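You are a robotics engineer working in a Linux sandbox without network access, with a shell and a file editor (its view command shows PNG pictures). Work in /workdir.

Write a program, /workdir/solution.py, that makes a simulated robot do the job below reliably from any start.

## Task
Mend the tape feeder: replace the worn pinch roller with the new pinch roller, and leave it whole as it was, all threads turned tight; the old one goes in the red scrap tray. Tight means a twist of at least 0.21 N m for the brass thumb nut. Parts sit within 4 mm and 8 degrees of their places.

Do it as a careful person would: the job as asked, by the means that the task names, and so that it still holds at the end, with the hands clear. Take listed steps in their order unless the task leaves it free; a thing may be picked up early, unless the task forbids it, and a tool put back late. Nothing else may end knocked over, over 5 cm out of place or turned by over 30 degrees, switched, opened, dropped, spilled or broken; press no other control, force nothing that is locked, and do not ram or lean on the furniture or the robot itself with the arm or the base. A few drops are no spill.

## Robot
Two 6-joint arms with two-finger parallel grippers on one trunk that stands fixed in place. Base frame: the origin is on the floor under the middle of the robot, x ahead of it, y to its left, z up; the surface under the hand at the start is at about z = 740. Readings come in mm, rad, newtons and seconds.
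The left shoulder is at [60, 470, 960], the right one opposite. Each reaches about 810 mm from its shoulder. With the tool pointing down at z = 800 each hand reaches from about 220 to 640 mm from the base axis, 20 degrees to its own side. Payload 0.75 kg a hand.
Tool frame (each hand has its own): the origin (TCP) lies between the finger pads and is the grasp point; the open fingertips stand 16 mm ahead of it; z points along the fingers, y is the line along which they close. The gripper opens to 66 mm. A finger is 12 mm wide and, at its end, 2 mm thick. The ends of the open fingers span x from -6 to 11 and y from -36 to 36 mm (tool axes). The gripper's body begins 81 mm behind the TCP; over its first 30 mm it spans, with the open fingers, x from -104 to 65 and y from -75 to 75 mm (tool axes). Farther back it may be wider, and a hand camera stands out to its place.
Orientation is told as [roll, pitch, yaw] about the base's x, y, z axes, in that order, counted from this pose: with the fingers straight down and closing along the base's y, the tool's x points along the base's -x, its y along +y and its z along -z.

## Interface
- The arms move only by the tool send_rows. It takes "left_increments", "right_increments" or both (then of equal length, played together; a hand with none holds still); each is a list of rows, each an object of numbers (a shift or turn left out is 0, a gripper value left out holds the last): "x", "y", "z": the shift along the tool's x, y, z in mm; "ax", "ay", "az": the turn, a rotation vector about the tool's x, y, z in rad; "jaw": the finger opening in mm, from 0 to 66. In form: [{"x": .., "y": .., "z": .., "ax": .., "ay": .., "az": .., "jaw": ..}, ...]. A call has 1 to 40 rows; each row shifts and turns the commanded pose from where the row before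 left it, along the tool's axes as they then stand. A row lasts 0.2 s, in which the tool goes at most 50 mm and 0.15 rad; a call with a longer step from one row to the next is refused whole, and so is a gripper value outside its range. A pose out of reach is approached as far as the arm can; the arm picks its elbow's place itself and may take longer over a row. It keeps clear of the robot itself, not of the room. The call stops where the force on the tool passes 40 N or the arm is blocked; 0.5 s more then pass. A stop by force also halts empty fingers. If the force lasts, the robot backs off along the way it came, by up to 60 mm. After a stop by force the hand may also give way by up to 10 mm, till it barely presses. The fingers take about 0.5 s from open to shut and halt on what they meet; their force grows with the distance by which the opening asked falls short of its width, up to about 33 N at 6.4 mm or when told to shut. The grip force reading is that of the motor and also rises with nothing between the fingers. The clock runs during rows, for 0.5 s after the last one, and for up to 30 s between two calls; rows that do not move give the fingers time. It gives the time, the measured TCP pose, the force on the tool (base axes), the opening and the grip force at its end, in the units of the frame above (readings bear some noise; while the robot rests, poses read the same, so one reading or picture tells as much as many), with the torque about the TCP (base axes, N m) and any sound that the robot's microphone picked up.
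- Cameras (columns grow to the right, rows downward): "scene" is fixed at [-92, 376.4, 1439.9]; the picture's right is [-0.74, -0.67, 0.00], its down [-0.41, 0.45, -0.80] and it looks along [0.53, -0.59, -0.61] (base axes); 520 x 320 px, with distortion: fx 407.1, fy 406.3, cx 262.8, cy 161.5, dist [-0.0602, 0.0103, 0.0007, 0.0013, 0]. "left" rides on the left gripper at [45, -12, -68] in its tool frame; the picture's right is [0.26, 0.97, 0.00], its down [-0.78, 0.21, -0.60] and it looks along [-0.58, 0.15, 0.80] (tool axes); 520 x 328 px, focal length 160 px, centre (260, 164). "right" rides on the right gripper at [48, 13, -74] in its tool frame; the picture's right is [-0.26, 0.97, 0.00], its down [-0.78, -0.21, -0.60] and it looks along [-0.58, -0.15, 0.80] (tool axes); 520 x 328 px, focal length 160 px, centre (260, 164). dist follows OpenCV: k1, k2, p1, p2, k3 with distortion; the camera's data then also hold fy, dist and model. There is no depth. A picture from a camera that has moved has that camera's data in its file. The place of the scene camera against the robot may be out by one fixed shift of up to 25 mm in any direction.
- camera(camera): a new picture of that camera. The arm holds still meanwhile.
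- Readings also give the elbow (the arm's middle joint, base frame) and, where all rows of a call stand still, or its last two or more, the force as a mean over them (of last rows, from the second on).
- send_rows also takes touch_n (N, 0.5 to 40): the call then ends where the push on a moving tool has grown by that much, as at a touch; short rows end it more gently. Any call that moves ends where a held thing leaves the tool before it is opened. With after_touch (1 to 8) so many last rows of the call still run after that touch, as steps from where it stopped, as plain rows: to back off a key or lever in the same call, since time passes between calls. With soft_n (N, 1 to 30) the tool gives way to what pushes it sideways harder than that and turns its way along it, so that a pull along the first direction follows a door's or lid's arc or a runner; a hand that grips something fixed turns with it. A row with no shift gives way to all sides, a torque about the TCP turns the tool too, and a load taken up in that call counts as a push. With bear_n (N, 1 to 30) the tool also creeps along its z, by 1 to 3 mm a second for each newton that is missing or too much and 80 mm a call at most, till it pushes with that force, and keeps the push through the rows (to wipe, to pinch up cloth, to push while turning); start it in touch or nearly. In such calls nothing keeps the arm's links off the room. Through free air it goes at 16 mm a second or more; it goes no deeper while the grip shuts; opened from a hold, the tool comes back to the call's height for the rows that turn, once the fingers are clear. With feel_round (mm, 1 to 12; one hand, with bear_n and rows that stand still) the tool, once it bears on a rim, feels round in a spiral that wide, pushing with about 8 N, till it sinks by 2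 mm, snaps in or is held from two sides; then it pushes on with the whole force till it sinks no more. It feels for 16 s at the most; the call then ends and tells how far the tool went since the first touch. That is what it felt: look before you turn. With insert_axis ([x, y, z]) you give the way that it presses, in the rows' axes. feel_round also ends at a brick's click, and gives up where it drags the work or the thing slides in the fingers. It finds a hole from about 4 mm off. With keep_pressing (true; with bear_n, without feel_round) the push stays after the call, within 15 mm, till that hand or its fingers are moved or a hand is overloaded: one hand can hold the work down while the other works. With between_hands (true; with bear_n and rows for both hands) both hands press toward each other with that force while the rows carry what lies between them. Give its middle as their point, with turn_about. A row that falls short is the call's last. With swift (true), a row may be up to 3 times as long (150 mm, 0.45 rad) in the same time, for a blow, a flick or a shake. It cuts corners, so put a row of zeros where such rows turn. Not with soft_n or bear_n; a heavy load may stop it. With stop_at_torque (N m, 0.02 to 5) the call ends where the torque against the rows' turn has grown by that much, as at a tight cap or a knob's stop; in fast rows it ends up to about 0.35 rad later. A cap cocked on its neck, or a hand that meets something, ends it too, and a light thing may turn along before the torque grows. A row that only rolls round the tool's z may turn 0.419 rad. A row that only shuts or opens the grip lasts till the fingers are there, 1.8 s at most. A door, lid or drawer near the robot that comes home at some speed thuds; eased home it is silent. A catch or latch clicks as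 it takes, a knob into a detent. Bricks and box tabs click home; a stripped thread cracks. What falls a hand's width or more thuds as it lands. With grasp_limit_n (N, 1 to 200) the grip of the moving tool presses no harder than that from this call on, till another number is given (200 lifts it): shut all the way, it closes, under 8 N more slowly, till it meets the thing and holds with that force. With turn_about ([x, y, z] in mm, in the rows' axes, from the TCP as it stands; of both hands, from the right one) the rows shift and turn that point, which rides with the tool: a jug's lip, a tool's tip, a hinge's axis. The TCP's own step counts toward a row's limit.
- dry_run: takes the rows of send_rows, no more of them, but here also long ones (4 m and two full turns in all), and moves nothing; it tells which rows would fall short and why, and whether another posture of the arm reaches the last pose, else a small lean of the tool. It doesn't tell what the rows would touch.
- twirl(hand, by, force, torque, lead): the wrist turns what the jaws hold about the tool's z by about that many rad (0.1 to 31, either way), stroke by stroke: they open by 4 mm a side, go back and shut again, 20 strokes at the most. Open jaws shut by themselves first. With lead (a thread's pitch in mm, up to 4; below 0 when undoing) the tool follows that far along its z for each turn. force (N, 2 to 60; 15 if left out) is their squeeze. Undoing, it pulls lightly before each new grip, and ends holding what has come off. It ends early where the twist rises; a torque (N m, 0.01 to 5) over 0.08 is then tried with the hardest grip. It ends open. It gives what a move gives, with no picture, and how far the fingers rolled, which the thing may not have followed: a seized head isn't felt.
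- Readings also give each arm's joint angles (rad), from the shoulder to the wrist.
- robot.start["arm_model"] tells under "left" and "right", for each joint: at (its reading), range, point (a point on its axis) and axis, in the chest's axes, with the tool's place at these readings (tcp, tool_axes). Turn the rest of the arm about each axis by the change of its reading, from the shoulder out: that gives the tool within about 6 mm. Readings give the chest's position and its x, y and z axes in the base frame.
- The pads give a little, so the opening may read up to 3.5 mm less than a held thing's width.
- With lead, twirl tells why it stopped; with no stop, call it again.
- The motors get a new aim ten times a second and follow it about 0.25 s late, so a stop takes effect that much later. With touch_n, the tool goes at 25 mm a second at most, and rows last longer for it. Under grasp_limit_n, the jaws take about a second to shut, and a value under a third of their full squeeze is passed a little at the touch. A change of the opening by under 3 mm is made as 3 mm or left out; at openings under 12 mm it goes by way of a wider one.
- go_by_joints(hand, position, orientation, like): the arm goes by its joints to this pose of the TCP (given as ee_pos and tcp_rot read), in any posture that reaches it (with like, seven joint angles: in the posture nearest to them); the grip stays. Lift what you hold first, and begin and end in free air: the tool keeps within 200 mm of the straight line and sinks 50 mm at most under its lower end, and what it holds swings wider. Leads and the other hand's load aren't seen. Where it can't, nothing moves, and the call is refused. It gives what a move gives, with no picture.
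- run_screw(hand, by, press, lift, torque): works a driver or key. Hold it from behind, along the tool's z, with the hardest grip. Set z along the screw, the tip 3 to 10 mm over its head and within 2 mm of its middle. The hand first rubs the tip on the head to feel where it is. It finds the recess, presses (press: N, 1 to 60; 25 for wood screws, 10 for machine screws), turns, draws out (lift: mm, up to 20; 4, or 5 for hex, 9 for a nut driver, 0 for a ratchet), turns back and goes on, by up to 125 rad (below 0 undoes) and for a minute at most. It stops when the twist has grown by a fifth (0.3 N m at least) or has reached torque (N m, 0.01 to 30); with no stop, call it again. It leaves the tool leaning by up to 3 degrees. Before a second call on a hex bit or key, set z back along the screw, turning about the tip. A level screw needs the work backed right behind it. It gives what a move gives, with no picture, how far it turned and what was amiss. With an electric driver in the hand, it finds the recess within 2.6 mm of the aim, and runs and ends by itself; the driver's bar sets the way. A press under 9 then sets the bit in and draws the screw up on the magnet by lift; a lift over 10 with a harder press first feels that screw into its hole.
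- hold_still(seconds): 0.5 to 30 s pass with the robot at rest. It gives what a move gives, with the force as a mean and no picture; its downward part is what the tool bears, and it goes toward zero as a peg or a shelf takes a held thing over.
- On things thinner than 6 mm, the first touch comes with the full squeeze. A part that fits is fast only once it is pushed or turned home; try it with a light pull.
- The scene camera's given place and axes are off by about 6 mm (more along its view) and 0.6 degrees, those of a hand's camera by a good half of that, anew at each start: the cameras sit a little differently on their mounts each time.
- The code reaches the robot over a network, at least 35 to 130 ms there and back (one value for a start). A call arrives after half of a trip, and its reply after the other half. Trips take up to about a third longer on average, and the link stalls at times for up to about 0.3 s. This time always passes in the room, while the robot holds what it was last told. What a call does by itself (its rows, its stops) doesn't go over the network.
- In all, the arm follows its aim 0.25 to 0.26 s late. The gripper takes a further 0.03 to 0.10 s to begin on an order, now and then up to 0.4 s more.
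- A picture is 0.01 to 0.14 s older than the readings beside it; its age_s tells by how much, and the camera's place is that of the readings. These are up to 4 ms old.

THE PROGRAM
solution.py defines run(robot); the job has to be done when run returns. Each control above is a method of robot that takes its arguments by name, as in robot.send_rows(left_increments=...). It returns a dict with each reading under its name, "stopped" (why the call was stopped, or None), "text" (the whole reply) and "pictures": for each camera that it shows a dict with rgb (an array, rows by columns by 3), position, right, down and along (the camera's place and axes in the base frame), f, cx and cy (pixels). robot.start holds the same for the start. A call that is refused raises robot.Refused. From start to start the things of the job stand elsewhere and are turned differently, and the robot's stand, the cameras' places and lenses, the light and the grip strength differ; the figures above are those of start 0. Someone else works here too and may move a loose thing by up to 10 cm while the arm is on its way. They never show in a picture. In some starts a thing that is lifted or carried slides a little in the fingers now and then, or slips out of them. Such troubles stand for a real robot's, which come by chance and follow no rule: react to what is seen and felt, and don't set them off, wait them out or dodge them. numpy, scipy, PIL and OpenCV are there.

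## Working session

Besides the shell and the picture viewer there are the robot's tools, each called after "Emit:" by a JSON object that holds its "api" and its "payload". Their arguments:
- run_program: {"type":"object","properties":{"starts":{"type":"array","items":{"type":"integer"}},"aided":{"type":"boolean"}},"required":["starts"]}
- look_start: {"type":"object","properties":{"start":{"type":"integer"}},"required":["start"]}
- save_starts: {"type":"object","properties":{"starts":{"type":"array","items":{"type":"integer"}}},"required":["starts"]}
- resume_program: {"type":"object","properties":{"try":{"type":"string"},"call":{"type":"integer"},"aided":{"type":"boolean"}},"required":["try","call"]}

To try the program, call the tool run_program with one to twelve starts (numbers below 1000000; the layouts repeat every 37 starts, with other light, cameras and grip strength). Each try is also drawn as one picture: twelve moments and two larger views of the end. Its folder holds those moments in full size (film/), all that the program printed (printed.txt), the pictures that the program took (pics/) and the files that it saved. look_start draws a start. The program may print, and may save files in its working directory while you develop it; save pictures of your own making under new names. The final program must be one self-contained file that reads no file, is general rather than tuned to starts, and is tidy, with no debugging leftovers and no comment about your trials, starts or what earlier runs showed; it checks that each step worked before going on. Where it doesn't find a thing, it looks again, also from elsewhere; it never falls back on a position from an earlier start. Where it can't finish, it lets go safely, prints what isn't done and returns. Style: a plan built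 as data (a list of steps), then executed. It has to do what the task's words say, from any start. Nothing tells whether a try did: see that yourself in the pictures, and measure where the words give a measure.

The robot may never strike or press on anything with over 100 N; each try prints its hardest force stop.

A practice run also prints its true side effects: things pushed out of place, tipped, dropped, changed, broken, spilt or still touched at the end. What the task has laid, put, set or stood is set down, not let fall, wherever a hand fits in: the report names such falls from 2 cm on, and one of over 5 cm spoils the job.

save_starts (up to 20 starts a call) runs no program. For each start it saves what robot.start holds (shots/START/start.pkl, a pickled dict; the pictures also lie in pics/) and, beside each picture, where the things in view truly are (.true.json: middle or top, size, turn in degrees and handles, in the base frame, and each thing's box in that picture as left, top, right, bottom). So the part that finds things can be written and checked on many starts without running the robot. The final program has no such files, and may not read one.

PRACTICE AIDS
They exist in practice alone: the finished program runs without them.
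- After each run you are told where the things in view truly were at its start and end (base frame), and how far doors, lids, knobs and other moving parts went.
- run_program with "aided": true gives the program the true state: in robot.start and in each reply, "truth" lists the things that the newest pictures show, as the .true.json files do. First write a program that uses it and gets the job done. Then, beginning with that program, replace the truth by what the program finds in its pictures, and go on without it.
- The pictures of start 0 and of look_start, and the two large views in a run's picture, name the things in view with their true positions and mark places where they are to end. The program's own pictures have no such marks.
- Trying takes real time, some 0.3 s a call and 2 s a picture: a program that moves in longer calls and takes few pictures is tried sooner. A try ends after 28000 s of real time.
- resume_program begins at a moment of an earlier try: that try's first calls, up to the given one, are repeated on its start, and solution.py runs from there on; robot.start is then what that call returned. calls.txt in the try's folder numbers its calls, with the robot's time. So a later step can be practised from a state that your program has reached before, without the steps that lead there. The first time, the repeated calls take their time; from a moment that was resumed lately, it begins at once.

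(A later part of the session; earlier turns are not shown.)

```bash
cd /workdir/src && cat b_shapes.py c_vision.py
```

```text
# ------------------------------------------------------------------ shapes

class Solid:
    """Convex body spanned between two rings of corners."""

    def __init__(self, A, B, paint, smooth=False):
        A, B = np.array(A, float), np.array(B, float)
        n, middle = len(A), (A.mean(0) + B.mean(0)) / 2

        def outward(N, P):
            return N / norm(N)[:, None] * np.sign(np.sum(N * (P - middle), 1))[:, None]

        sides = outward(np.cross(np.roll(A, -1, 0) - A, B - A), A)
        U, V = [np.tile(outward(np.cross(X[1] - X[0], X[2] - X[1])[None], X[:1]), (n, 1)) for X in (A, B)]
        self.normals = np.vstack([sides, U[:1], V[:1]])
        self.offsets = np.sum(self.normals * np.vstack([A, A[:1], B[:1]]), 1)
        self.starts, self.ends = np.vstack([A, B, A]), np.vstack([np.roll(A, -1, 0), np.roll(B, -1, 0), B])
        self.face1, self.face2 = np.vstack([sides] * 3), np.vstack([U, V, np.roll(sides, 1, 0)])
        self.smooth = np.r_[np.zeros(2 * n, bool), np.full(n, smooth)]
        self.corners, self.paint = np.vstack([A, B]), paint

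    def moved(self, T):
        return Solid(*np.split(carry(T, self.corners), 2), self.paint, self.smooth[-1])

    def distance(self, points):
        """How far the points lie outside the nearest face; below zero inside."""
        return (points @ self.normals.T - self.offsets).max(-1)


def prism(outline, axis, span, paint, smooth=False):
    rings = [np.roll(np.c_[np.array(outline, float), np.full(len(outline), float(w))], axis + 1, 1) for w in span]
    return Solid(*rings, paint, smooth)


def box(x, y, z, paint):
    return prism([(x[0], y[0]), (x[1], y[0]), (x[1], y[1]), (x[0], y[1])], 2, z, paint)


def rod(middle, radius, axis, span, paint, n=24):
    a, r = np.arange(n) * 2 * np.pi / n, radius / (1 - (np.pi / n) ** 2 / 3)
    return prism(np.c_[middle[0] + r * np.cos(a), middle[1] + r * np.sin(a)], axis, span, paint, True)


class Model:
    """Solids with points sampled along their edges."""

    def __init__(self, solids, gap=3.0):
        def joined(key):
            return np.concatenate([getattr(s, key) for s in solids])

        a, b = joined("starts"), joined("ends")
        length = norm(b - a)
        counts = np.maximum(1, np.round(length / gap)).astype(int)
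        edge = np.repeat(np.arange(len(a)), counts)
        part = np.concatenate([(np.arange(k) + 0.5) / k for k in counts])
        self.solids = solids
        self.points = a[edge] + (b - a)[edge] * part[:, None]
        self.tangents = ((b - a) / length[:, None])[edge]
        self.face1, self.face2, self.smooth = joined("face1")[edge], joined("face2")[edge], joined("smooth")[edge]
        self.owner = np.repeat(np.arange(len(solids)), [len(s.starts) for s in solids])[edge]

    def hides(self, points, eye, owner=None):
        rays = (eye - points) / norm(eye - points)[:, None]
        hidden = np.zeros(len(points), bool)
        for i, solid in enumerate(self.solids):
            rate = rays @ solid.normals.T
            t = (solid.offsets - points @ solid.normals.T) / np.where(abs(rate) < 1e-9, 1e-9, rate)
            enter, leave = np.where(rate < 0, t, -1e9).max(1), np.where(rate >= 0, t, 1e9).min(1)
            hit = leave > np.maximum(enter, 0) + 0.3
            hidden |= hit if owner is None else hit & (owner != i)
        return hidden

    def visible(self, eye, outline_only=False):
        front1, front2 = [np.sum((eye - self.points) * n, 1) > 0 for n in (self.face1, self.face2)]
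        i = np.flatnonzero(np.where(self.smooth | outline_only, front1 != front2, front1 | front2))
        return i[~self.hides(self.points[i], eye, self.owner[i])]


# The feeder's own frame lies on the table under its middle, with x along the bridge.
POST_X, STUD_TOP, CHEEK_TOP = 70.0, 108.0, 81.4


def frame_solids():
    solids = [box((-87.2, 87.2), (-56.8, 56.8), (0, 11.5), "blue"), rod((0, 32), 16, 0, (-35, 35), "steel")]
    for s in (-1, 1):
        for t in (-1, 1):
            cheek = [(8.5, 11.5), (33.8, 11.5), (33.8, 49.4), (22, CHEEK_TOP), (9.8, CHEEK_TOP), (8.5, 76)]
            solids.append(prism(np.multiply(cheek, (t, 1)), 0, (s * 38.1, s * 51.8), "blue"))
        solids.append(box((-38.1, 38.1), (s * 21, s * 54.9), (44, 45.9), "white"))
        solids.append(rod((s * POST_X, 0), 7.8, 2, (11.5, 87.1), "steel"))
        solids.append(rod((s * POST_X, 0), 2.9, 2, (87.1, STUD_TOP - 0.7), "steel", 12))
    return solids


def nut_solids():
    return [rod((0, 0), 13.7, 2, (-6, 6), "brass"), rod((0, 0), 3.2, 2, (-6.05, 6.05), "hole", 16)]


def bridge_solids():
    solids = [box((-84.9, 84.9), (-14, 14), (-5, 5), "white")]
    for s in (-1, 1):
        solids.append(rod((s * POST_X, 0), 3.4, 2, (-5.05, 5.05), "hole", 16))
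        solids.append(box((s * 39, s * 51), (-7, 7), (-17, -5), "steel"))
    return solids


def roller_solids(paint):
    return [rod((0, 0), 17.9, 0, (-35.2, 35.2), paint), rod((0, 0), 7.4, 0, (-55, 55), "brass")]


def tray_solids():
    solids = [box((-84, 84), (-59, 59), (0, 4), "red")]
    for s in (-1, 1):
        solids.append(prism([(s * 51, 0), (s * 56, 0), (s * 66, 38), (s * 61, 38)], 0, (-85, 85), "red"))
        solids.append(prism([(0, s * 76), (0, s * 81), (38, s * 91), (38, s * 86)], 1, (-60, 60), "red"))
        solids.append(box((-92, 92), (s * 61, s * 72), (36, 41), "red"))
        solids.append(box((s * 86, s * 97), (-67, 67), (36, 41), "red"))
    return solids


def rest_solids():
    forks = [box((s * 39, s * 51), (-16, 16), (6, 30), "wood") for s in (-1, 1)]
    return [box((-62.5, 62.5), (-27.5, 27.5), (0, 6), "wood"), *forks]


def leaflet_solids():
    return [box((-210, 210), (-96, 96), (0, 2), "paper"), prism([(-96, 0), (96, 0), (60, 265)], 0, (-210, 210), "paper")]


def finger_ring(opening, side, back, extra=0.0):
    """The four corners of a finger's cross-section, so far back from its end."""
    x = (-1.45 - 0.358 * back, 8.26 + 0.203 * back)
    y = (opening / 2 + 0.08 + 0.099 * back, opening / 2 + 1.88 + 0.437 * back + extra)
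    return [(x[i], side * y[j], 16 - back) for i, j in ((0, 0), (1, 0), (1, 1), (0, 1))]


def finger_solids(opening, near=(0, 0.0), far=(40, 0.0)):
    return [Solid(finger_ring(opening, s, *near), finger_ring(opening, s, *far), "black") for s in (-1, 1)]


def knuckle_solids(opening):
    return finger_solids(opening, (38, 0), (52, 10)) + finger_solids(opening, (52, 10), (85, 4))


def gripper_points(opening):
    """Points on the outside of the fingers, and points on the gripper's body and camera."""
    fingers = [finger_ring(opening, s, back, 7 * (back > 45)) for s in (-1, 1) for back in (0, 8, 16, 26, 38, 55, 75)]
    x, y = np.mgrid[-104:65:11j, -75:75:9j].reshape(2, -1)
    return np.concatenate(fingers), np.vstack([np.c_[x, y, np.full(len(x), -81)], [(62, 0, -60)]])


ROBOT_FRONT = [box((-200, 165), (-700, 700), (600, 890), "black"), box((-200, 130), (-700, 700), (890, 980), "black")]


# ------------------------------------------------------------------ vision

def sample(image, pixels):
    x, y = pixels[..., 0].astype(np.float32), pixels[..., 1].astype(np.float32)
    return cv2.remap(image, x, y, cv2.INTER_LINEAR, borderMode=cv2.BORDER_REPLICATE)


class View:
    """One picture with its camera's data."""

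    def __init__(self, data):
        self.data, self.rgb = data, np.ascontiguousarray(data["rgb"])
        U, _, V = np.linalg.svd(np.c_[data["right"], data["down"], data["along"]])
        self.given = frame(data["position"], U @ V)
        r, g, b = np.moveaxis(np.sqrt(self.rgb.astype(np.float32) / 255) * 100, 2, 0)
        layers = (((r + g + b) / 3, 0.6), (1.5 * (r - g), 0.9), (1.5 * (b - (r + g) / 2), 0.9))
        self.tones = np.dstack([cv2.GaussianBlur(layer, (0, 0), blur) for layer, blur in layers])
        self.blocked = np.zeros(self.rgb.shape[:2], np.uint8)
        self.hand = None

    def project(self, points):
        d, depth = self.data, np.maximum(points[..., 2], 1e-3)
        x, y = points[..., 0] / depth, points[..., 1] / depth
        if "dist" in d:
            k1, k2, p1, p2, k3 = d["dist"]
            r = np.minimum(x * x + y * y, 1.5)
            g = 1 + k1 * r + k2 * r ** 2 + k3 * r ** 3
            x, y = x * g + 2 * p1 * x * y + p2 * (r + 2 * x * x), y * g + p1 * (r + 2 * y * y) + 2 * p2 * x * y
        return np.stack([d["cx"] - 0.5 + d["f"] * x, d["cy"] - 0.5 + d.get("fy", d["f"]) * y], -1)

    def silhouette(self, solids, T, margin=0):
        """The pixels that these solids cover, when T carries them into the camera's axes."""
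        mask = np.zeros(self.blocked.shape, np.uint8)
        for solid in solids:
            points = carry(T, solid.corners)
            if points[:, 2].max() > 10:
                pixels = self.project(np.c_[points[:, :2], np.maximum(points[:, 2], 3)])
                cv2.fillConvexPoly(mask, cv2.convexHull(np.round(pixels * 4).astype(np.int32)), 1, shift=2)
        return cv2.dilate(mask, np.ones((2 * margin + 1,) * 2))

    def without(self, solids, T):
        """The same picture with these solids blocked out."""
        view = copy.copy(self)
        view.blocked = np.maximum(self.blocked, self.silhouette(solids, T, 2))
        return view

    def free(self, points, margin=3):
        """Which points (camera axes) fall in the picture, clear of the fingers."""
        pixels, (height, width) = self.project(points), self.blocked.shape
        ok = (points[..., 2] > 15) & np.all((pixels > margin) & (pixels < (width - 1 - margin, height - 1 - margin)), -1)
        columns, rows = np.round(pixels[ok]).astype(int).T
        ok[ok] = self.blocked[rows, columns] == 0
        return ok

    def edge_lines(self, model, T, i):
        """Pixel, direction, normal and foreshortening of the model's edge points i."""
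        pixels = self.project(carry(T, model.points[i]))
        along = self.project(carry(T, model.points[i] + 0.5 * model.tangents[i])) - pixels
        length = norm(along) + 1e-9
        along /= length[:, None]
        return pixels, along, np.c_[-along[:, 1], along[:, 0]], length


def peak_between(values, k):
    """Height of each row's peak k and its offset in samples."""
    a, b, c = [values[np.arange(len(k)), k + d] for d in (-1, 0, 1)]
    return b, 0.5 * np.clip((a - c) / np.minimum(a - 2 * b + c, -1e-6), -1, 1)


def match_edges(view, model, T, reach):
    """Pairs the model's visible edge points with the nearest clear edges of the picture."""
    i = model.visible(inv(T)[:3, 3])
    i = i[view.free(carry(T, model.points[i]))]
    if not len(i):
        return i, np.zeros((0, 2)), np.zeros((0, 2)), np.zeros(0)
    pixels, along, across, length = view.edge_lines(model, T, i)
    steps = np.arange(-reach - 1, reach + 1.01, 0.5)
    grid = pixels[:, None] + steps[None, :, None] * across[:, None]
    profile = sum(sample(view.tones, grid + k * along[:, None]) for k in (-1, 0, 1)) / 3
    rise, steps = norm(profile[:, 2:] - profile[:, :-2]), steps[1:-1]
    peaks = (rise[:, 1:-1] >= rise[:, :-2]) & (rise[:, 1:-1] > rise[:, 2:])
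    score = peaks * np.minimum(rise[:, 1:-1], 8) * np.exp(-0.5 * (steps[1:-1] / (0.6 * reach)) ** 2)
    k = score.argmax(1) + 1
    height, offset = peak_between(rise, k)
    weight = np.clip((height - 1.2) / 4, 0, 1) * (score.max(1) > 0) * np.minimum(1, 3 * length)
    return i, pixels + (steps[k] + 0.5 * offset)[:, None] * across, across, weight


def fit_model(view, model, guess, spread, reaches, match=match_edges, start=None):
    """Fits a model's pose in the camera's frame; spread is the covariance of the guess.

    Gives the pose, the share of edges that agree and the information that the picture holds.
    """
    T, prior = guess if start is None else start, np.linalg.inv(spread)
    for reach in reaches:
        i, pixels, across, weight = match(view, model, T, reach)

        def misses(v):
            return np.sum((view.project(carry(T @ from_vector(v), model.points[i])) - pixels) * across, 1)

        J = slopes(misses, np.zeros(6), 1e-4)
        for _ in range(3):
            r = misses(np.zeros(6))
            w = weight / (1 + (4 * r / reach) ** 2) ** 2 / (0.5 * reach) ** 2
            information = J.T @ (J * w[:, None])
            pull = J.T @ (w * r) + prior @ to_vector(inv(guess) @ T)
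            T = T @ from_vector(-np.linalg.solve(information + prior, pull))
    return T, np.sum(weight * (abs(r) < 0.7)) / max(20, len(weight)), information


def finger_outline(view, model, T):
    """Edge points on the outline of the fingers' ends, with their pixels and outward normals."""
    i = model.visible(inv(T)[:3, 3], outline_only=True)
    i = i[model.points[i, 2] > -23]
    pixels, _, across, _ = view.edge_lines(model, T, i)
    middles = view.project(carry(T, [s.corners.mean(0) for s in model.solids]))[model.owner[i]]
    return i, pixels, across * np.sign(np.sum((pixels - middles) * across, 1))[:, None]


def unlike_fingers(view):
    """Low on the dark, colourless fingers and high on what lies behind them."""
    return np.minimum(view.tones[..., 0], 70) + norm(view.tones[..., 1:])


def search_fingers(view, model, T):
    """The shift of the tool's pose that puts the fingers' outline on the strongest steps."""
    i, _, across = finger_outline(view, model, T)
    image = cv2.GaussianBlur(unlike_fingers(view), (0, 0), 0.8)
    shifts = np.mgrid[-10:10.1:1, -10:10.1:1, -18:18.1:1.5].reshape(3, -1).T
    pixels = view.project(carry(T, model.points[i][None, ::2] + shifts[:, None]))
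    steps = sample(image, pixels + 1.5 * across[::2]) - sample(image, pixels - 1.5 * across[::2])
    return T @ shift(*shifts[np.clip(steps, -10, 30).mean(1).argmax()])


def match_fingers(view, model, T, reach):
    i, pixels, across = finger_outline(view, model, T)
    steps = np.arange(-reach - 1, reach + 1.01, 0.5)
    profile = sample(view.tones[..., 0], pixels[:, None] + steps[None, :, None] * across[:, None])
    rise = profile[:, 2:] - profile[:, :-2]
    k = rise[:, 1:-1].argmax(1) + 1
    height, offset = peak_between(rise, k)
    return i, pixels + (steps[k + 1] + 0.5 * offset)[:, None] * across, across, np.clip((height - 5) / 5, 0, 1)
```

```bash
cd /workdir/src && cat f_find.py g_ways.py z_dev.py; cat ../dev/lg.py
```

```text
# ----------------------------------------------------------------- finding

# Middle and spread of each paint against the table's, in log(red / green), log(blue / green) and log brightness.
PAINTS = {"table": ((0.02, 0.02, -0.05), (0.1, 0.1, 0.55)), "blue": ((-0.17, 0.24, -0.9), (0.18, 0.12, 0.7)),
          "white": ((0.14, 0.15, 0.2), (0.08, 0.08, 0.6)), "paper": ((0.12, 0.15, -0.2), (0.15, 0.11, 1.2)),
          "red": ((1.0, 0.17, -0.5), (0.72, 0.17, 1.3)), "orange": ((0.68, -0.47, -0.3), (0.24, 0.24, 0.8)),
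          "brown": ((0.24, 0.08, -0.8), (0.15, 0.14, 0.9)), "wood": ((0.33, -0.15, -0.2), (0.14, 0.18, 0.8)),
          "brass": ((0.24, -0.28, -0.2), (0.14, 0.32, 1.0))}
PITCH = 4.0
MAP = np.moveaxis(np.mgrid[140:860:PITCH, -660:660:PITCH], 0, -1)


def hues(view):
    """The picture's colours against that of the table, which is its most common pale green."""
    r, g, b = np.moveaxis(np.log(cv2.GaussianBlur(view.rgb.astype(np.float32), (0, 0), 0.7) + 8), 2, 0)
    colours = np.dstack([r - g, b - g, (r + g + b) / 3])
    some, table = colours[::3, ::3].reshape(-1, 3), np.array([-0.17, -0.13, 5.05])
    for spread in (0.07, 0.06, 0.05, 0.04, 0.03, 0.03):
        weights = np.exp(-0.5 * norm((some - table) / (spread, spread, 0.25)) ** 2) + 1e-30
        table = weights @ some / weights.sum()
    return np.float32(colours - table)


def likeness(colours, paint):
    middle, spread = PAINTS[paint]
    return np.float32(1 / (1 + norm((colours - middle) / spread) ** 6))


class Overhead:
    """A picture laid over the map of the table."""

    def __init__(self, cell, view):
        self.view, self.into_camera, self.hues = cell.past_load(view), inv(cell.camera_of(view)), hues(view)

    def block(self, solids, T):
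        self.view = self.view.without(solids, self.into_camera @ T)

    def layer(self, paint, z):
        """For the points of the map at this height: how well they match the paint, and whether they are seen."""
        points = carry(self.into_camera, at_height(MAP, z))
        seen = np.float32(self.view.free(points, 1))
        return np.dstack([likeness(sample(self.hues, self.view.project(points)), paint) * seen, seen])


def top_view(solids, yaw):
    """The patches that a thing shows from above, by paint and height, and a rim round them."""
    size = int(max(norm(solid.corners[:, :2]).max() for solid in solids) / PITCH) + 6
    places = np.moveaxis(np.mgrid[-size:size + 1, -size:size + 1], 0, -1) * PITCH @ rz(yaw)[:2, :2]
    patches, covered = {}, np.zeros(places.shape[:2], bool)
    for solid in sorted(solids, key=lambda solid: -solid.corners[:, 2].max()):
        z = solid.corners[:, 2].mean()
        patch = (solid.distance(at_height(places, z)) < 0) & ~covered
        covered |= patch
        if solid.paint in PAINTS and patch.any():
            levels, level = patches.setdefault(solid.paint, {}), 5 * round(z / 5)
            levels[level] = levels.get(level, 0) + np.float32(patch)
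    gap = cv2.distanceTransform(np.uint8(~covered), cv2.DIST_L2, 3)
    return patches, np.float32((gap > 1) & (gap < 5))


def share_of(pairs):
    """For each place of a thing, how much of these patches matches the layers that go with them."""
    sums = sum(cv2.filter2D(layer, -1, patch, borderType=cv2.BORDER_CONSTANT) for layer, patch in pairs)
    area = sum(patch.sum() for _, patch in pairs)
    return np.maximum(sums[..., 0] / np.maximum(sums[..., 1], 0.6 * area), 0.01), area


def search(overheads, solids, height, weights=1.0, count=1, steps=24):
    """The poses in which a thing at this height, with bare table round it, looks most like the pictures."""
    @functools.cache
    def layer(paint, z):
        return sum(overhead.layer(paint, height + z) for overhead in overheads)

    yaws, scores = np.arange(steps) * np.pi / steps, []
    bare = np.max([overhead.layer("table", TABLE) for overhead in overheads], 0)
    for yaw in yaws:
        patches, rim = top_view(solids, yaw)
        shares, areas = zip(*[share_of([(layer(paint, z), patch) for z, patch in levels.items()])
                              for paint, levels in patches.items()])
        scores.append(np.exp(np.average(np.log(shares), 0, areas)) * share_of([(bare, rim)])[0] ** 0.5)
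    scores, found = np.array(scores) * weights, []
    for _ in range(count):
        k, i, j = np.unravel_index(scores.argmax(), scores.shape)
        found.append((scores[k, i, j], frame((*MAP[i, j], height), rz(yaws[k]))))
        scores[:, norm(MAP - MAP[i, j]) < 80] = 0
    return found


def likely_places(thing, reach=330):
    """Weights on the map: high near where the thing was last, lower where a close look did not bear it out."""
    place = thing.last_seen if thing.pose is None else thing.pose[:2, 3]
    weights = 1.0 if place is None else 1 / (1 + (norm(MAP - place) / reach) ** 2)
    for decoy in thing.decoys:
        weights = weights * np.where(norm(MAP - decoy) < 20, 0.7, 1)
    return weights


def same_way_round(pose, known):
    """Of a pose and the same turned by half a turn, the one that is nearer to the known pose."""
    return pose @ frame(axes=rz(0 if pose[:2, 0] @ known[:2, 0] > 0 else np.pi))


def spot_feeder(cell, view):
    """Where the feeder's colours lie in a close picture."""
    pose = search([Overhead(cell, view)], cell.feeder_solids(), TABLE, likely_places(cell.frame, 100))[0][1]
    return same_way_round(pose, cell.calibration.feeder())


def find_feeder(cell, views):
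    """Finds the feeder by its colours, and makes sure of it by its edges."""
    overheads, model = [Overhead(cell, view) for view in views], Model(cell.feeder_solids())
    spread = np.diag([10, 10, 5, 0.03, 0.03, 0.06]) ** 2
    for _, pose in search(overheads, model.solids, TABLE, likely_places(cell.frame), 3):
        best = 0.26, None
        for overhead in overheads:
            guess = overhead.into_camera @ pose
            if best[0] < 0.5 < overhead.view.free(carry(guess, model.points)).mean():
                T, share, _ = cell.best_fit(overhead.view, model, guess, spread, 8, 0.5, (10, 8, 6, 4, 3, 2, 2))
                best = max(best, (share, inv(overhead.into_camera) @ T), key=lambda fit: fit[0])
        if best[1] is not None:
            cell.frame.last_seen = best[1][:2, 3]
            cell.calibration.put_feeder(same_way_round(best[1], cell.calibration.feeder()))
            return
    raise Trouble("the tape feeder is nowhere to be seen")


def find_leaflet(cell, overheads):
    """The leaflet stands near the feeder and faces the robot; only its front is looked for."""
    leaflet, steps = cell.leaflet, 60
    backs = np.arange(steps)[:, None, None] * np.pi / steps + np.pi / 2
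    weights = (abs(wrap(backs - np.arctan2(MAP[..., 1], MAP[..., 0]), np.pi)) < 0.7) * likely_places(cell.frame, 900)
    score, pose = search(overheads, [box((-210, 210), (-20, 20), (0, 2), "paper")], TABLE, weights, 1, steps)[0]
    pose = pose @ frame(axes=rz(0 if pose[:2, 1] @ pose[:2, 3] > 0 else np.pi))
    leaflet.pose = pose @ shift(y=leaflet.extent[1] - 20) if score > 0.4 else None


def find_loose(overheads, thing, needed):
    score, pose = search(overheads, thing.solids, TABLE + thing.foot, likely_places(thing))[0]
    if score > needed:
        thing.pose = pose
    elif thing.pose is not None:
        thing.lose(thing.pose[:3, 3])


def map_table(cell, views):
    """Finds everything that lies on the table, and maps where the table is bare."""
    overheads = [Overhead(cell, view) for view in views]

    def pass_over(solids, T):
        for overhead in overheads if T is not None else ():
            overhead.block(solids, T)

    pass_over(cell.feeder_solids(), cell.calibration.feeder())
    find_leaflet(cell, overheads)
    pass_over(cell.leaflet.solids, cell.leaflet.pose)
    parts = [part for part in cell.parts.values() if lies_on_table(cell, part)]
    for thing in (cell.tray, cell.rest, *sorted(parts, key=lambda part: part.pose is None)):
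        find_loose(overheads, thing, 0.3)
        pass_over(thing.solids, thing.pose)
    table, seen = np.moveaxis(sum(overhead.layer("table", TABLE) for overhead in overheads), -1, 0)
    cell.bare = table > 0.55 * seen + 0.3


def lies_on_table(cell, part):
    """Whether the table is the place to look for the part."""
    if part.pose is None:
        return part.fitted is None and part.grip is None
    return part.pose[2, 3] < TABLE + part.foot + 8 and not in_tray(cell, part)


def in_tray(cell, part):
    if part.pose is None or cell.tray.pose is None:
        return False
    return bool(np.all(abs(carry(inv(cell.tray.pose), part.pose[:3, 3]) - (0, 0, 20)) < (80, 55, 15)))


def room_on_table(cell, places, but):
    """How far the bare table reaches round these places."""
    gaps = cv2.distanceTransform(np.uint8(np.pad(cell.bare, 1)), cv2.DIST_L2, 5)[1:-1, 1:-1] * PITCH
    room = np.minimum(sample(gaps, (places - MAP[0, 0])[..., ::-1] / PITCH), places[..., 0] - 215)
    for thing in (cell.frame, *cell.loose_things(but)):
        outside = abs(carry(inv(cell.pose_of(thing)), at_height(places, TABLE))[..., :2]) - thing.extent
        room = np.minimum(room, norm(np.maximum(outside, 0)) - thing.berth)
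    return room


def is_bare(cell, view, part, pose):
    """Whether the picture shows nothing in the way of the part in this pose. What is in the way goes on the map."""
    overhead = Overhead(cell, view)
    for solids, T in cell.obstacles():
        overhead.block(solids, T)
    table, seen = np.moveaxis(overhead.layer("table", TABLE), -1, 0)
    outside = abs(carry(inv(pose), at_height(MAP, TABLE))[..., :2]) - part.extent
    taken = (seen > 0) & (table < 0.02) & (outside.max(-1) < 18)
    cell.bare &= ~taken
    return taken.sum() < 12


# ---------------------------------------------------------------- planning

PITCHES = np.arange(-5, 6) * 0.12
REGRIP_COST = 1.2


def clearance(points, groups):
    """The least distance from these points to any solid of these groups."""
    return min(solid.distance(local).min() for solids, T in groups
               for local in [carry(inv(T), points)] for solid in solids)


def easiest(hand, part, poses, obstacles, rise, spare):
    """The cost and pose of the best of these tool poses: upright, within reach and with room around it."""
    fingers, body = gripper_points(part.opening)
    leans = [3 * np.arccos(min(1, -T[2, 2])) ** 2 for T in poses]
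    best = np.inf, None
    for k in np.argsort(leans):
        T = poses[k]
        if leans[k] >= best[0]:
            break
        if hand.reaches(T, spare) and hand.reaches(raised(T, rise), spare):
            stretch = max(0, norm(wrist_of(hand.name, raised(T, rise))) - 570) / 36
            cost, tips = leans[k] + stretch ** 2 + 0.02 * inverse(hand.name, T)[5] ** 2, carry(T, fingers)
            if cost < best[0] and tips[:, 2].min() > TABLE - 3:
                room = min(clearance(tips, obstacles) + 4, clearance(carry(T, body), obstacles) / 2) - spare / 2
                cost += np.inf if room <= 0 else 4 / min(room, 12) - 1 / 3
                best = (cost, T) if cost < best[0] else best
    return best


def rise_from(part, pose):
    """How far the part has to go straight up to be free of the feeder."""
    return part.entry + 5 if pose[2, 3] > TABLE + 55 else 5


def grips_at(cell, part, pose, keys=None):
    """For each hand and pitch, the cost and tool pose of the best grip on the part in this pose."""
    obstacles = cell.obstacles(but=part)
    keys = keys or [(name, pitch) for name in HANDS for pitch in PITCHES]
    found = {(name, pitch): easiest(cell.hands[name], part, [pose @ S @ part.grasp(pitch) for S in part.turns],
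                                    obstacles, rise_from(part, pose), 2) for name, pitch in keys}
    return {key: grip for key, grip in found.items() if grip[1] is not None}


def best_leg(start, end):
    return min(((start[key][0] + end[key][0], key) for key in start if key in end), default=(np.inf, None))


def plan_way(cell, part, goals):
    """The hand and grip that take the part to one of the goals, or else to a place on the way there.

    Goals are pairs of a cost and a pose. Gives the hand, its pose, and the goals of this leg.
    """
    start = grips_at(cell, part, cell.pose_of(part))
    if not start:
        raise Trouble(f"no hand can get at the {part.name}")
    best, ends = (np.inf, None, None), {}
    for extra, pose in goals:
        if extra + min(cost for cost, _ in start.values()) >= best[0]:
            break
        end = {key: (cost + extra, T) for key, (cost, T) in grips_at(cell, part, pose).items()}
        ends = {key: min(ends.get(key, (np.inf,)), end.get(key, (np.inf,)), key=lambda e: e[0]) for key in {*ends, *end}}
        best = min(best, (*best_leg(start, end), goals), key=lambda way: way[0])
    if best[0] > REGRIP_COST and ends:
        hands = [min(grips, key=lambda key: grips[key][0])[0] for grips in (start, ends)]
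        for extra, pose in table_goals(cell, part, hands)[:60]:
            if REGRIP_COST + extra < best[0]:
                between = grips_at(cell, part, pose)
                cost, key = best_leg(start, between)
                cost += REGRIP_COST + extra + best_leg(between, ends)[0]
                best = min(best, (cost, key, [(0, pose)]), key=lambda way: way[0])
    if best[1] is None:
        raise Trouble(f"there is no way to move the {part.name}")
    return cell.hands[best[1][0]], start[best[1]][1], best[2]


def plan_put(cell, hand, goals):
    """The pose in which the hand had best set down what it holds."""
    part, best = hand.held, (np.inf, None)
    obstacles = cell.obstacles(but=part)
    for extra, pose in goals:
        if extra >= best[0]:
            break
        cost, T = easiest(hand, part, [pose @ S @ inv(part.grip) for S in part.turns], obstacles, rise_from(part, pose), -2)
        best = min(best, (cost + extra, T), key=lambda way: way[0])
    if best[1] is None:
        raise Trouble(f"the {part.name} cannot be put in its place as it is held")
    return best[1] @ part.grip


def table_goals(cell, part, hands, keep_middle_free=False):
    """Bare places on the table for the part, the handiest for these hands first."""
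    places = np.mgrid[250:600:15, -600:600:15].reshape(2, -1).T.astype(float)
    spans = {name: norm(places - SHOULDER[name][:2]) for name in HANDS}
    costs = 0.002 * norm(places - cell.calibration.feeder()[:2, 3])
    costs += sum(3 * (np.maximum(spans[name] - 570, 0) / 190) ** 2 for name in hands)
    costs += keep_middle_free * 0.5 * (np.maximum(*spans.values()) < 720)
    reach = part.extent[0] - part.width / 2
    goals = []
    for heading in np.arange(6 if reach > 1 else 1) * np.pi / 6:
        spine = np.linspace(-reach, reach, 7)[:, None] * (np.cos(heading), np.sin(heading))
        room = room_on_table(cell, places[:, None] + spine, part).min(1) - part.width / 2
        for k in np.flatnonzero(room > 22):
            cost = costs[k] + 25 / min(room[k], 70) - 25 / 70
            goals.append((cost, frame((*places[k], TABLE + part.foot), rz(heading))))
    if not goals:
        raise Trouble(f"there is no room on the table for the {part.name}")
    goals.sort(key=lambda goal: goal[0])
    return [(cost - goals[0][0], pose) for cost, pose in goals[:400]]


def tray_goals(cell, part):
    return [(abs(y) / 100 + abs(yaw), cell.tray.pose @ frame((0, y, 4 + part.foot), rz(yaw)))
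            for y, yaw in ((0, 0), (-10, 0), (10, 0), (0, -0.25), (0, 0.25))]




# ---- dev
import pickle, time, functools, zlib
RESUME=None; LOG=[]; OUT=open('out.txt','w'); VERB=True
_print=print
def print(*a):
    _print(*a,file=OUT,flush=True)
    if str(a[0]).startswith(('Trying','Not done','The feeder')): _print(*a)
np.set_printoptions(suppress=True,linewidth=250,precision=2)
def things(c): return {**c.parts,'tray':c.tray,'rest':c.rest,'leaflet':c.leaflet,'frame':c.frame}
def snapshot(c,full=False):
    return dict(x=c.calibration.x.copy(),P=c.calibration.P.astype(float if full else np.float32),aim={n:h.aim.copy() for n,h in c.hands.items()},play={n:h.extra_play.copy() for n,h in c.hands.items()},adrift={n:h.adrift for n,h in c.hands.items()},
        held={n:[k for k,p in c.parts.items() if p is h.held] for n,h in c.hands.items()},things={k:copy.deepcopy((p.fitted,p.pose,p.grip,p.last_seen,p.decoys)) for k,p in things(c).items()},calibrated=set(c.calibrated),surveys=c.surveys,
        bare=c.bare.copy() if full and c.bare is not None else None)
def restore(c,s):
    c.calibration.x,c.calibration.P=s['x'].copy(),s['P'].astype(float); c.calibrated=set(s['calibrated']); c.bare=s['bare']; c.surveys=s['surveys']
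    for k,p in things(c).items(): p.fitted,p.pose,p.grip,p.last_seen,p.decoys=copy.deepcopy(s['things'][k])
    for n,h in c.hands.items(): h.aim=s['aim'][n].copy(); h.adrift=s['adrift'][n]; h.extra_play=s['play'][n].copy(); h.held=c.parts[s['held'][n][0]] if s['held'][n] else None
MARKS={}
class Proxy:
    def __init__(s,robot):
        s.robot=robot; s.start=robot.start; s.Refused=robot.Refused; s.npic=0; s.cell=None
        if RESUME:
            old,marks=pickle.load(open('/workdir/runs/%s/log.pkl'%RESUME[0],'rb')); n,s.snap=marks[RESUME[1]]
            LOG.extend(old[:n+1]); s.start=old[0][2]; s.npic=sum(e[0]=='camera' for e in LOG); MARKS.update({k:v for k,v in marks.items() if v[0]<=n})
        else: LOG.append(('start',{},s.start,None))
    def __getattr__(s,name):
        def f(**k):
            snap=snapshot(s.cell) if s.cell else None
            r=getattr(s.robot,name)(**k); LOG.append((name,k,r,snap))
            if name=='camera': print('  [pic %d call %d %s]'%(s.npic,len(LOG)-1,k['camera'])); s.npic+=1
            else:
                t=[l for l in r['text'].split('\n') if l and not l.startswith(('t:','left_','right_','chest','left joints','right joints')) and 'stops so far' not in l]
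                if r.get('stopped') or name!='send_rows' or t: print('  [call %d %s]'%(len(LOG)-1,name),r.get('stopped'),t)
            return r
        return f
def mark(cell,name): MARKS[name]=(len(LOG)-1,snapshot(cell,True)); print('==== MARK',name,'call',len(LOG)-1,'t',cell.state['t'])
def show(tag,h,T=None):
    m=h.miss(T) if T is not None else np.zeros(6); F=inv(h.cell.calibration.feeder())@h.pose()
    print(tag,h.name[0],'t',h.cell.state['t'],'inF',F[:3,3].round(1),'miss',m[:3].round(1),np.degrees(m[3:]).round(1),'lag',((h.aim-h.joints())*1000).round().astype(int),'q6 %.2f'%h.joints()[5],'F',h.reading('wrist_force'),h.reading('ft_torque'),'jaw',h.reading('opening'),h.reading('grasp_force'))
def truth(name):
    for e in LOG[::-1]:
        t=[t for t in e[2].get('truth') or [] if t['name']==name and 'centre' in t]
        if t: return t
    return []
def tpose(t,z=None): return frame([*t['centre'][:2],t['centre'][2] if z is None else z],rz(np.radians(t['yaw'])))
def parts(keys=('nut','bridge','pinch')):
    tr=LOG[-1][2].get('truth')
    if not tr or not truth('tape feeder frame'): return
    f=truth('tape feeder frame')[0]; F=tpose(f,TABLE)
    print('     truth',f['centre'],f['yaw'],[(t['name'][:9],(carry(inv(F),t['centre'])).round(1).tolist(),t['yaw'],t['tilt']) for t in tr if 'centre' in t and t['name']!='thumb nut' and any(k in t['name'] for k in keys)])
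def wrapm(cls,name,after):
    f=getattr(cls,name)
    def g(self,*a,**k):
        r=f(self,*a,**k); after(self,r,*a,**k); return r
    setattr(cls,name,g)
def wrapf(name,after,before=None):
    f=globals()[name]
    def g(*a,**k):
        if before: before(*a,**k)
        r=f(*a,**k); after and after(r,*a,**k); return r
    globals()[name]=g
def _bf(self,r,view,model,guess,spread,*a,**k):
    v=to_vector(inv(guess)@r[0]); print('     fit',len(model.solids),'share %.2f'%r[1],v[:3].round(1),np.degrees(v[3:]).round(1))
def brief(T): return None if T is None else (*T[:3,3].round().astype(int).tolist(),round(np.degrees(bearing(T[:,0]))))
wrapm(Cell,'best_fit',_bf)
wrapm(Cell,'learn_mount',lambda s,r,v: print('     mount',r,s.calibration.mount(v.hand)[:3,3].round(1)))
wrapm(Cell,'learn_grip',lambda s,r,v: print('     grip',r,s.hands[v.hand].held.grip[:3,3].round(1),'z axis',s.hands[v.hand].held.grip[:3,2].round(3)))
wrapm(Hand,'look',lambda s,r: parts())
wrapm(Hand,'settle',lambda s,r,T,**k: show('  settle',s,T))
wrapm(Hand,'lower',lambda s,r,T,*a,**k: show('  lower',s,T))
wrapm(Hand,'lift',lambda s,r,*a,**k: show('  lift %s'%r,s))
wrapm(Hand,'travel',lambda s,r,T,**k: show('  travel',s,T))
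wrapm(Hand,'move',lambda s,r,*T,**k: k.get('step')==3 and show('      step',s,T[-1]))
wrapm(Strokes,'turn',lambda s,r,a,b,**k: show('  turn %.2f>%.2f h %.2f twist %.2f'%(a,b,r,s.twist()),s.hand))
wrapm(Strokes,'approach',lambda s,r,a: print('  strokes lean',s.lean,'sweep',s.sweep))
wrapm(Strokes,'tighten',lambda s,r,a: r and print('  TIGHT %.2f lean %.2f'%(s.twist(),s.lean)))
wrapf('search',lambda r,o,solids,*a,**k: print('     search',solids[0].paint,[('%.2f'%s,brief(T)) for s,T in r]))
wrapf('map_table',lambda r,c,v: print('  MAP',{k:brief(c.pose_of(t)) for k,t in things(c).items()}))
wrapf('note_on_feeder',lambda r,c,p,seen: print('     seen',p.name,(inv(c.calibration.feeder()@p.seat)@seen)[:3,3].round(1),p.fitted is not None))
wrapf('is_bare',lambda r,c,v,p,T: print('     bare',r,brief(T)))
wrapf('plan_way',lambda r,c,p,g: print('  WAY',p.name,r[0].name,'lean %.0f'%np.degrees(np.arccos(min(1,-r[1][2,2]))),'direct' if r[2] is g else brief(r[2][0][1])))
_n=[0]
def _fh(c): _n[0]=len(LOG); mark(c,'%d recover %d'%(STEP[0],len(LOG)-1))
wrapf('free_hands',None,_fh)
STEP=[0]
def run(robot):
    p=Proxy(robot); cell=Cell(p); p.cell=cell; first=0
    if RESUME:
        restore(cell,p.snap); cell.state=[e[2] for e in LOG if 'left_ee_pos' in e[2]][-1]; print('resumed',cell.state['t'],robot.start.get('t')); first=int(RESUME[1].split()[0])
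    try:
        if 'experiment' in globals(): return experiment(cell)
        if RESUME and 'recover' in RESUME[1]:
            STEP[0]=first; carry_out(cell,'recover',lambda c:(free_hands(c),survey(c)))
        for k,step in list(enumerate(PLAN))[first:]:
            STEP[0]=k; mark(cell,'%d'%k); print('  STEP',step[0])
            if not carry_out(cell,*step):
                carry_out(cell,'let go',free_hands); print('Not done: from',step[0]); return
        print('The feeder is mended.')
    except Exception:
        import traceback; print(traceback.format_exc()); _print(traceback.format_exc()[-220:])
    finally: pickle.dump((LOG,MARKS),open('log.pkl','wb'))
import sys,glob,pickle,numpy as np,cv2
np.set_printoptions(suppress=True,linewidth=220,precision=2)
exec(''.join(open(f).read() for f in sorted(glob.glob('/workdir/src/[a-i]_*.py'))))
sys.path.insert(0,'/workdir/dev'); from mont import montage
def load(run):
    L=pickle.load(open(glob.glob(f'/workdir/runs/{run}/log.pkl' if '_' in run else f'/workdir/runs/{run}_*/log.pkl')[0],'rb'))
    return L[0] if isinstance(L,tuple) else L
class Stub:
    def __init__(s,L): s.start=L[0][2]
def cell_at(L,idx):
    """cell as it was after call idx"""
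    c=Cell(Stub(L)); c.state=[e[2] for e in L[:idx+1] if 'left_ee_pos' in e[2]][-1]
    s=L[min(idx+1,len(L)-1)][3]
    if s and 'things' in s:
        c.calibration.x,c.calibration.P=s['x'].copy(),s['P'].astype(float)
        for k,p in {**c.parts,'tray':c.tray,'rest':c.rest,'leaflet':c.leaflet,'frame':c.frame}.items(): p.fitted,p.pose,p.grip,p.last_seen,p.decoys=copy.deepcopy(s['things'][k])
        for n,h in c.hands.items(): h.aim=s['aim'][n].copy(); h.held=c.parts[s['held'][n][0]] if s['held'][n] else None
    if s and 'parts' in s:
        c.calibration.x,c.calibration.P=s['x'].copy(),s['P'].copy()
        for k,p in c.parts.items(): p.fitted,p.pose,p.grip=s['parts'][k]
        for n,h in c.hands.items(): h.aim=s['aim'][n].copy(); h.held=c.parts[s['held'][n][0]] if s['held'][n] else None
    return c
def shot(L,k):
    """cell and view at picture k"""
    idx=[i for i,e in enumerate(L) if e[0]=='camera'][k]; cell=cell_at(L,idx)
    cell.robot.camera=lambda camera:L[idx][2]; n=L[idx][1]['camera']
    v=cell.hands[n].look() if n!='scene' else View(L[idx][2]['pictures'][n]); v.truth=L[idx][2].get('truth'); v.call=idx
    return cell,v
def trace(run,a,b,hand):
    L=load(run)
    for i in range(a,min(b,len(L))):
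        if L[i][0]=='camera': print(i,'camera'); continue
        c=cell_at(L,i); h=c.hands[hand]; h.aim=L[i][3]["aim"][hand]; F=inv(c.calibration.feeder())@h.pose(); A=inv(c.calibration.feeder())@c.calibration.tool(hand,h.aim)
        rows=L[i][1].get(hand+'_increments',[])
        print(i,L[i][0][:4],len(rows),'t',c.state['t'],'inF',F[:3,3].round(1),'aim',A[:3,3].round(1),'q',h.joints().round(3),'lag',((h.aim-h.joints())*1000).round().astype(int),'F',h.reading('wrist_force'),h.reading('opening'),L[i][2]['stopped'] or '')
def canvas(v,k=3,gamma=.7): return cv2.resize((255*(v.rgb/255.)**gamma).astype(np.uint8),None,fx=k,fy=k,interpolation=cv2.INTER_CUBIC)
def over(im,v,model,T,col=(255,0,255),outline=False):
    k=im.shape[1]/v.rgb.shape[1]; i=model.visible(inv(T)[:3,3],outline)
    for u in v.project(carry(T,model.points[i])):
        if abs(u).max()<2000: cv2.circle(im,tuple(np.round(((u+.5)*k-.5)*8).astype(int)),7,col,-1,cv2.LINE_AA,3)
    return im
def crop(im,x0,x1,y0,y1):
    k=im.shape[1]/520; return im[int(y0*k):int(y1*k),int(x0*k):int(x1*k)]
```

```bash
cd /workdir/runs/016_start0; grep -n "STEP\|Trying\|MARK" out.txt | head -50; grep -n "not in its place" out.txt | head
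```

```text
1:==== MARK 0 call 0 t 0.0
2:  STEP look over the table
110:==== MARK 1 call 46 t 86.2
111:  STEP find the scrap tray and the new roller
112:==== MARK 2 call 46 t 86.2
113:  STEP take off the first thumb nut
190:==== MARK 3 call 101 t 191.7
191:  STEP take off the second thumb nut
276:==== MARK 4 call 165 t 306.7
277:  STEP take off the pressure bridge
311:==== MARK 5 call 196 t 341.1
312:  STEP put the worn roller in the scrap tray
343:==== MARK 6 call 225 t 374.5
344:  STEP lay the new roller in the feeder
395:Trying to lay the new roller in the feeder: the new pinch roller is not in its place.
396:==== MARK 6 recover 269 call 269 t 427.6
488:==== MARK 7 call 333 t 502.6
489:  STEP put the pressure bridge back
537:==== MARK 8 call 377 t 553.9
538:  STEP screw the first thumb nut tight
702:==== MARK 9 call 506 t 712.7
703:  STEP screw the second thumb nut tight
759:Trying to screw the second thumb nut tight: the thumb nut is not in its place.
760:==== MARK 9 recover 550 call 550 t 770.8
822:Trying to screw the second thumb nut tight: the thumb nut is not where it was.
823:==== MARK 9 recover 580 call 580 t 822.1
885:Trying to screw the second thumb nut tight: the thumb nut is not where it was.
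886:==== MARK 9 recover 610 call 610 t 872.8
951:Trying to screw the second thumb nut tight: the thumb nut is not in its place.
952:==== MARK 9 recover 642 call 642 t 930.0
1014:Trying to screw the second thumb nut tight: the thumb nut is not where it was.
1015:==== MARK 9 recover 672 call 672 t 984.2
1077:Trying to screw the second thumb nut tight: the thumb nut is not where it was.
1078:==== MARK 9 recover 702 call 702 t 1036.0
395:Trying to lay the new roller in the feeder: the new pinch roller is not in its place.
759:Trying to screw the second thumb nut tight: the thumb nut is not in its place.
951:Trying to screw the second thumb nut tight: the thumb nut is not in its place.
```

```bash
cd /workdir/runs/016_start4; grep -n "STEP\|Trying\|MAP\|search" out.txt | cut -c1-330 | head -90
```

```text
2:  STEP look over the table
47:     search blue [('0.40', (464, 104, 740, 98)), ('0.20', (512, 40, 740, 165)), ('0.19', (844, -40, 740, 150))]
57:     search blue [('0.31', (456, 100, 740, 98))]
63:     search blue [('0.28', (456, 92, 740, 98))]
85:     search blue [('0.33', (452, 88, 740, 98))]
91:     search blue [('0.35', (456, 84, 740, 90))]
97:     search blue [('0.33', (448, 88, 740, 98))]
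110:     search paper [('0.53', (736, -36, 740, 87))]
111:     search red [('0.67', (520, -224, 740, 30))]
112:     search wood [('0.83', (576, 144, 740, 90))]
113:     search orange [('0.52', (596, -76, 758, 172))]
114:  MAP {'first nut': (443, 157, 843, -85), 'second nut': (457, 18, 843, -85), 'bridge': (450, 87, 832, -85), 'worn roller': (450, 87, 806, -85), 'new roller': (596, -76, 758, 172), 'tray': (520, -224, 740, 30), 'rest': (576, 144, 740, 90), 'leaflet': (812, -40, 740, -93), 'frame': (450, 87, 740, -85)}
116:  STEP find the scrap tray and the new roller
118:  STEP take off the first thumb nut
203:  STEP take off the second thumb nut
373:  STEP take off the pressure bridge
408:  STEP put the worn roller in the scrap tray
457:Trying to put the worn roller in the scrap tray: the held thing left the tool.
492:     search blue [('0.50', (452, 84, 740, 98)), ('0.16', (516, 36, 740, 7)), ('0.15', (516, 132, 740, 158))]
494:     search paper [('0.44', (716, 192, 740, 144))]
495:     search red [('0.68', (520, -220, 740, 23))]
496:     search wood [('0.78', (576, 144, 740, 90))]
497:     search brass [('0.68', (356, 252, 746, 0))]
498:     search brass [('0.60', (464, 268, 746, 0))]
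499:     search white [('0.13', (588, 264, 757, 142))]
500:     search orange [('0.45', (592, -76, 758, 172))]
501:     search brown [('0.50', (332, -36, 758, 90))]
502:  MAP {'first nut': (356, 252, 746, 0), 'second nut': (464, 268, 746, 0), 'bridge': None, 'worn roller': (332, -36, 758, 90), 'new roller': (592, -76, 758, 172), 'tray': (520, -220, 740, 23), 'rest': (576, 144, 740, 90), 'leaflet': (761, 253, 740, -36), 'frame': (452, 84, 740, -83)}
534:  STEP lay the new roller in the feeder
584:  STEP put the pressure bridge back
585:Trying to put the pressure bridge back: the pressure bridge is nowhere to be seen.
619:     search blue [('0.43', (452, 84, 740, 98)), ('0.12', (372, 80, 740, 90)), ('0.12', (500, 20, 740, 158))]
625:     search paper [('0.47', (712, 192, 740, 144))]
626:     search red [('0.60', (520, -216, 740, 23))]
627:     search wood [('0.78', (576, 144, 740, 90))]
628:     search brass [('0.61', (356, 252, 746, 0))]
629:     search brass [('0.48', (464, 268, 746, 0))]
630:     search white [('0.12', (796, 100, 757, 135))]
631:  MAP {'first nut': (356, 252, 746, 0), 'second nut': (464, 268, 746, 0), 'bridge': None, 'worn roller': (516, -220, 764, 21), 'new roller': (452, 86, 806, -83), 'tray': (520, -216, 740, 23), 'rest': (576, 144, 740, 90), 'leaflet': (757, 253, 740, -36), 'frame': (452, 86, 740, -83)}
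632:Trying to put the pressure bridge back: the pressure bridge is nowhere to be seen.
666:     search blue [('0.42', (452, 84, 740, 98)), ('0.12', (372, 80, 740, 90)), ('0.09', (500, 20, 740, 158))]
668:     search paper [('0.42', (712, 196, 740, 144))]
669:     search red [('0.59', (520, -220, 740, 23))]
670:     search wood [('0.77', (576, 144, 740, 90))]
671:     search brass [('0.73', (356, 252, 746, 0))]
672:     search brass [('0.36', (464, 268, 746, 0))]
673:     search white [('0.09', (580, 264, 757, 142))]
674:  MAP {'first nut': (356, 252, 746, 0), 'second nut': (464, 268, 746, 0), 'bridge': None, 'worn roller': (516, -220, 764, 21), 'new roller': (453, 83, 806, -83), 'tray': (520, -220, 740, 23), 'rest': (576, 144, 740, 90), 'leaflet': (757, 257, 740, -36), 'frame': (453, 83, 740, -83)}
675:Trying to put the pressure bridge back: the pressure bridge is nowhere to be seen.
709:     search blue [('0.43', (452, 88, 740, 98)), ('0.12', (372, 80, 740, 90)), ('0.11', (500, 24, 740, 158))]
712:     search paper [('0.49', (712, 196, 740, 144))]
713:     search red [('0.58', (524, -228, 740, 23))]
714:     search wood [('0.71', (576, 140, 740, 90))]
715:     search brass [('0.65', (356, 252, 746, 0))]
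716:     search brass [('0.30', (460, 268, 746, 0))]
717:     search white [('0.21', (584, 264, 757, 142))]
718:  MAP {'first nut': (356, 252, 746, 0), 'second nut': None, 'bridge': None, 'worn roller': (516, -220, 764, 21), 'new roller': (452, 85, 806, -83), 'tray': (524, -228, 740, 23), 'rest': (576, 140, 740, 90), 'leaflet': (757, 257, 740, -36), 'frame': (452, 85, 740, -83)}
719:Trying to put the pressure bridge back: the pressure bridge is nowhere to be seen.
753:     search blue [('0.44', (452, 84, 740, 98)), ('0.11', (500, 20, 740, 158)), ('0.11', (372, 76, 740, 98))]
757:     search paper [('0.44', (736, -40, 740, 87))]
758:     search red [('0.61', (516, -216, 740, 23))]
759:     search wood [('0.79', (576, 144, 740, 90))]
760:     search brass [('0.57', (356, 256, 746, 0))]
761:     search brass [('0.59', (464, 268, 746, 0))]
762:     search white [('0.72', (596, 268, 757, 150))]
763:  MAP {'first nut': (356, 256, 746, 0), 'second nut': (464, 268, 746, 0), 'bridge': (596, 268, 757, 150), 'worn roller': (516, -220, 764, 21), 'new roller': (453, 91, 806, -83), 'tray': (516, -216, 740, 23), 'rest': (576, 144, 740, 90), 'leaflet': (812, -44, 740, -93), 'frame': (453, 91, 740, -83)}
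812:  STEP screw the first thumb nut tight
1014:  STEP screw the second thumb nut tight
1235:  STEP take the hands away
```

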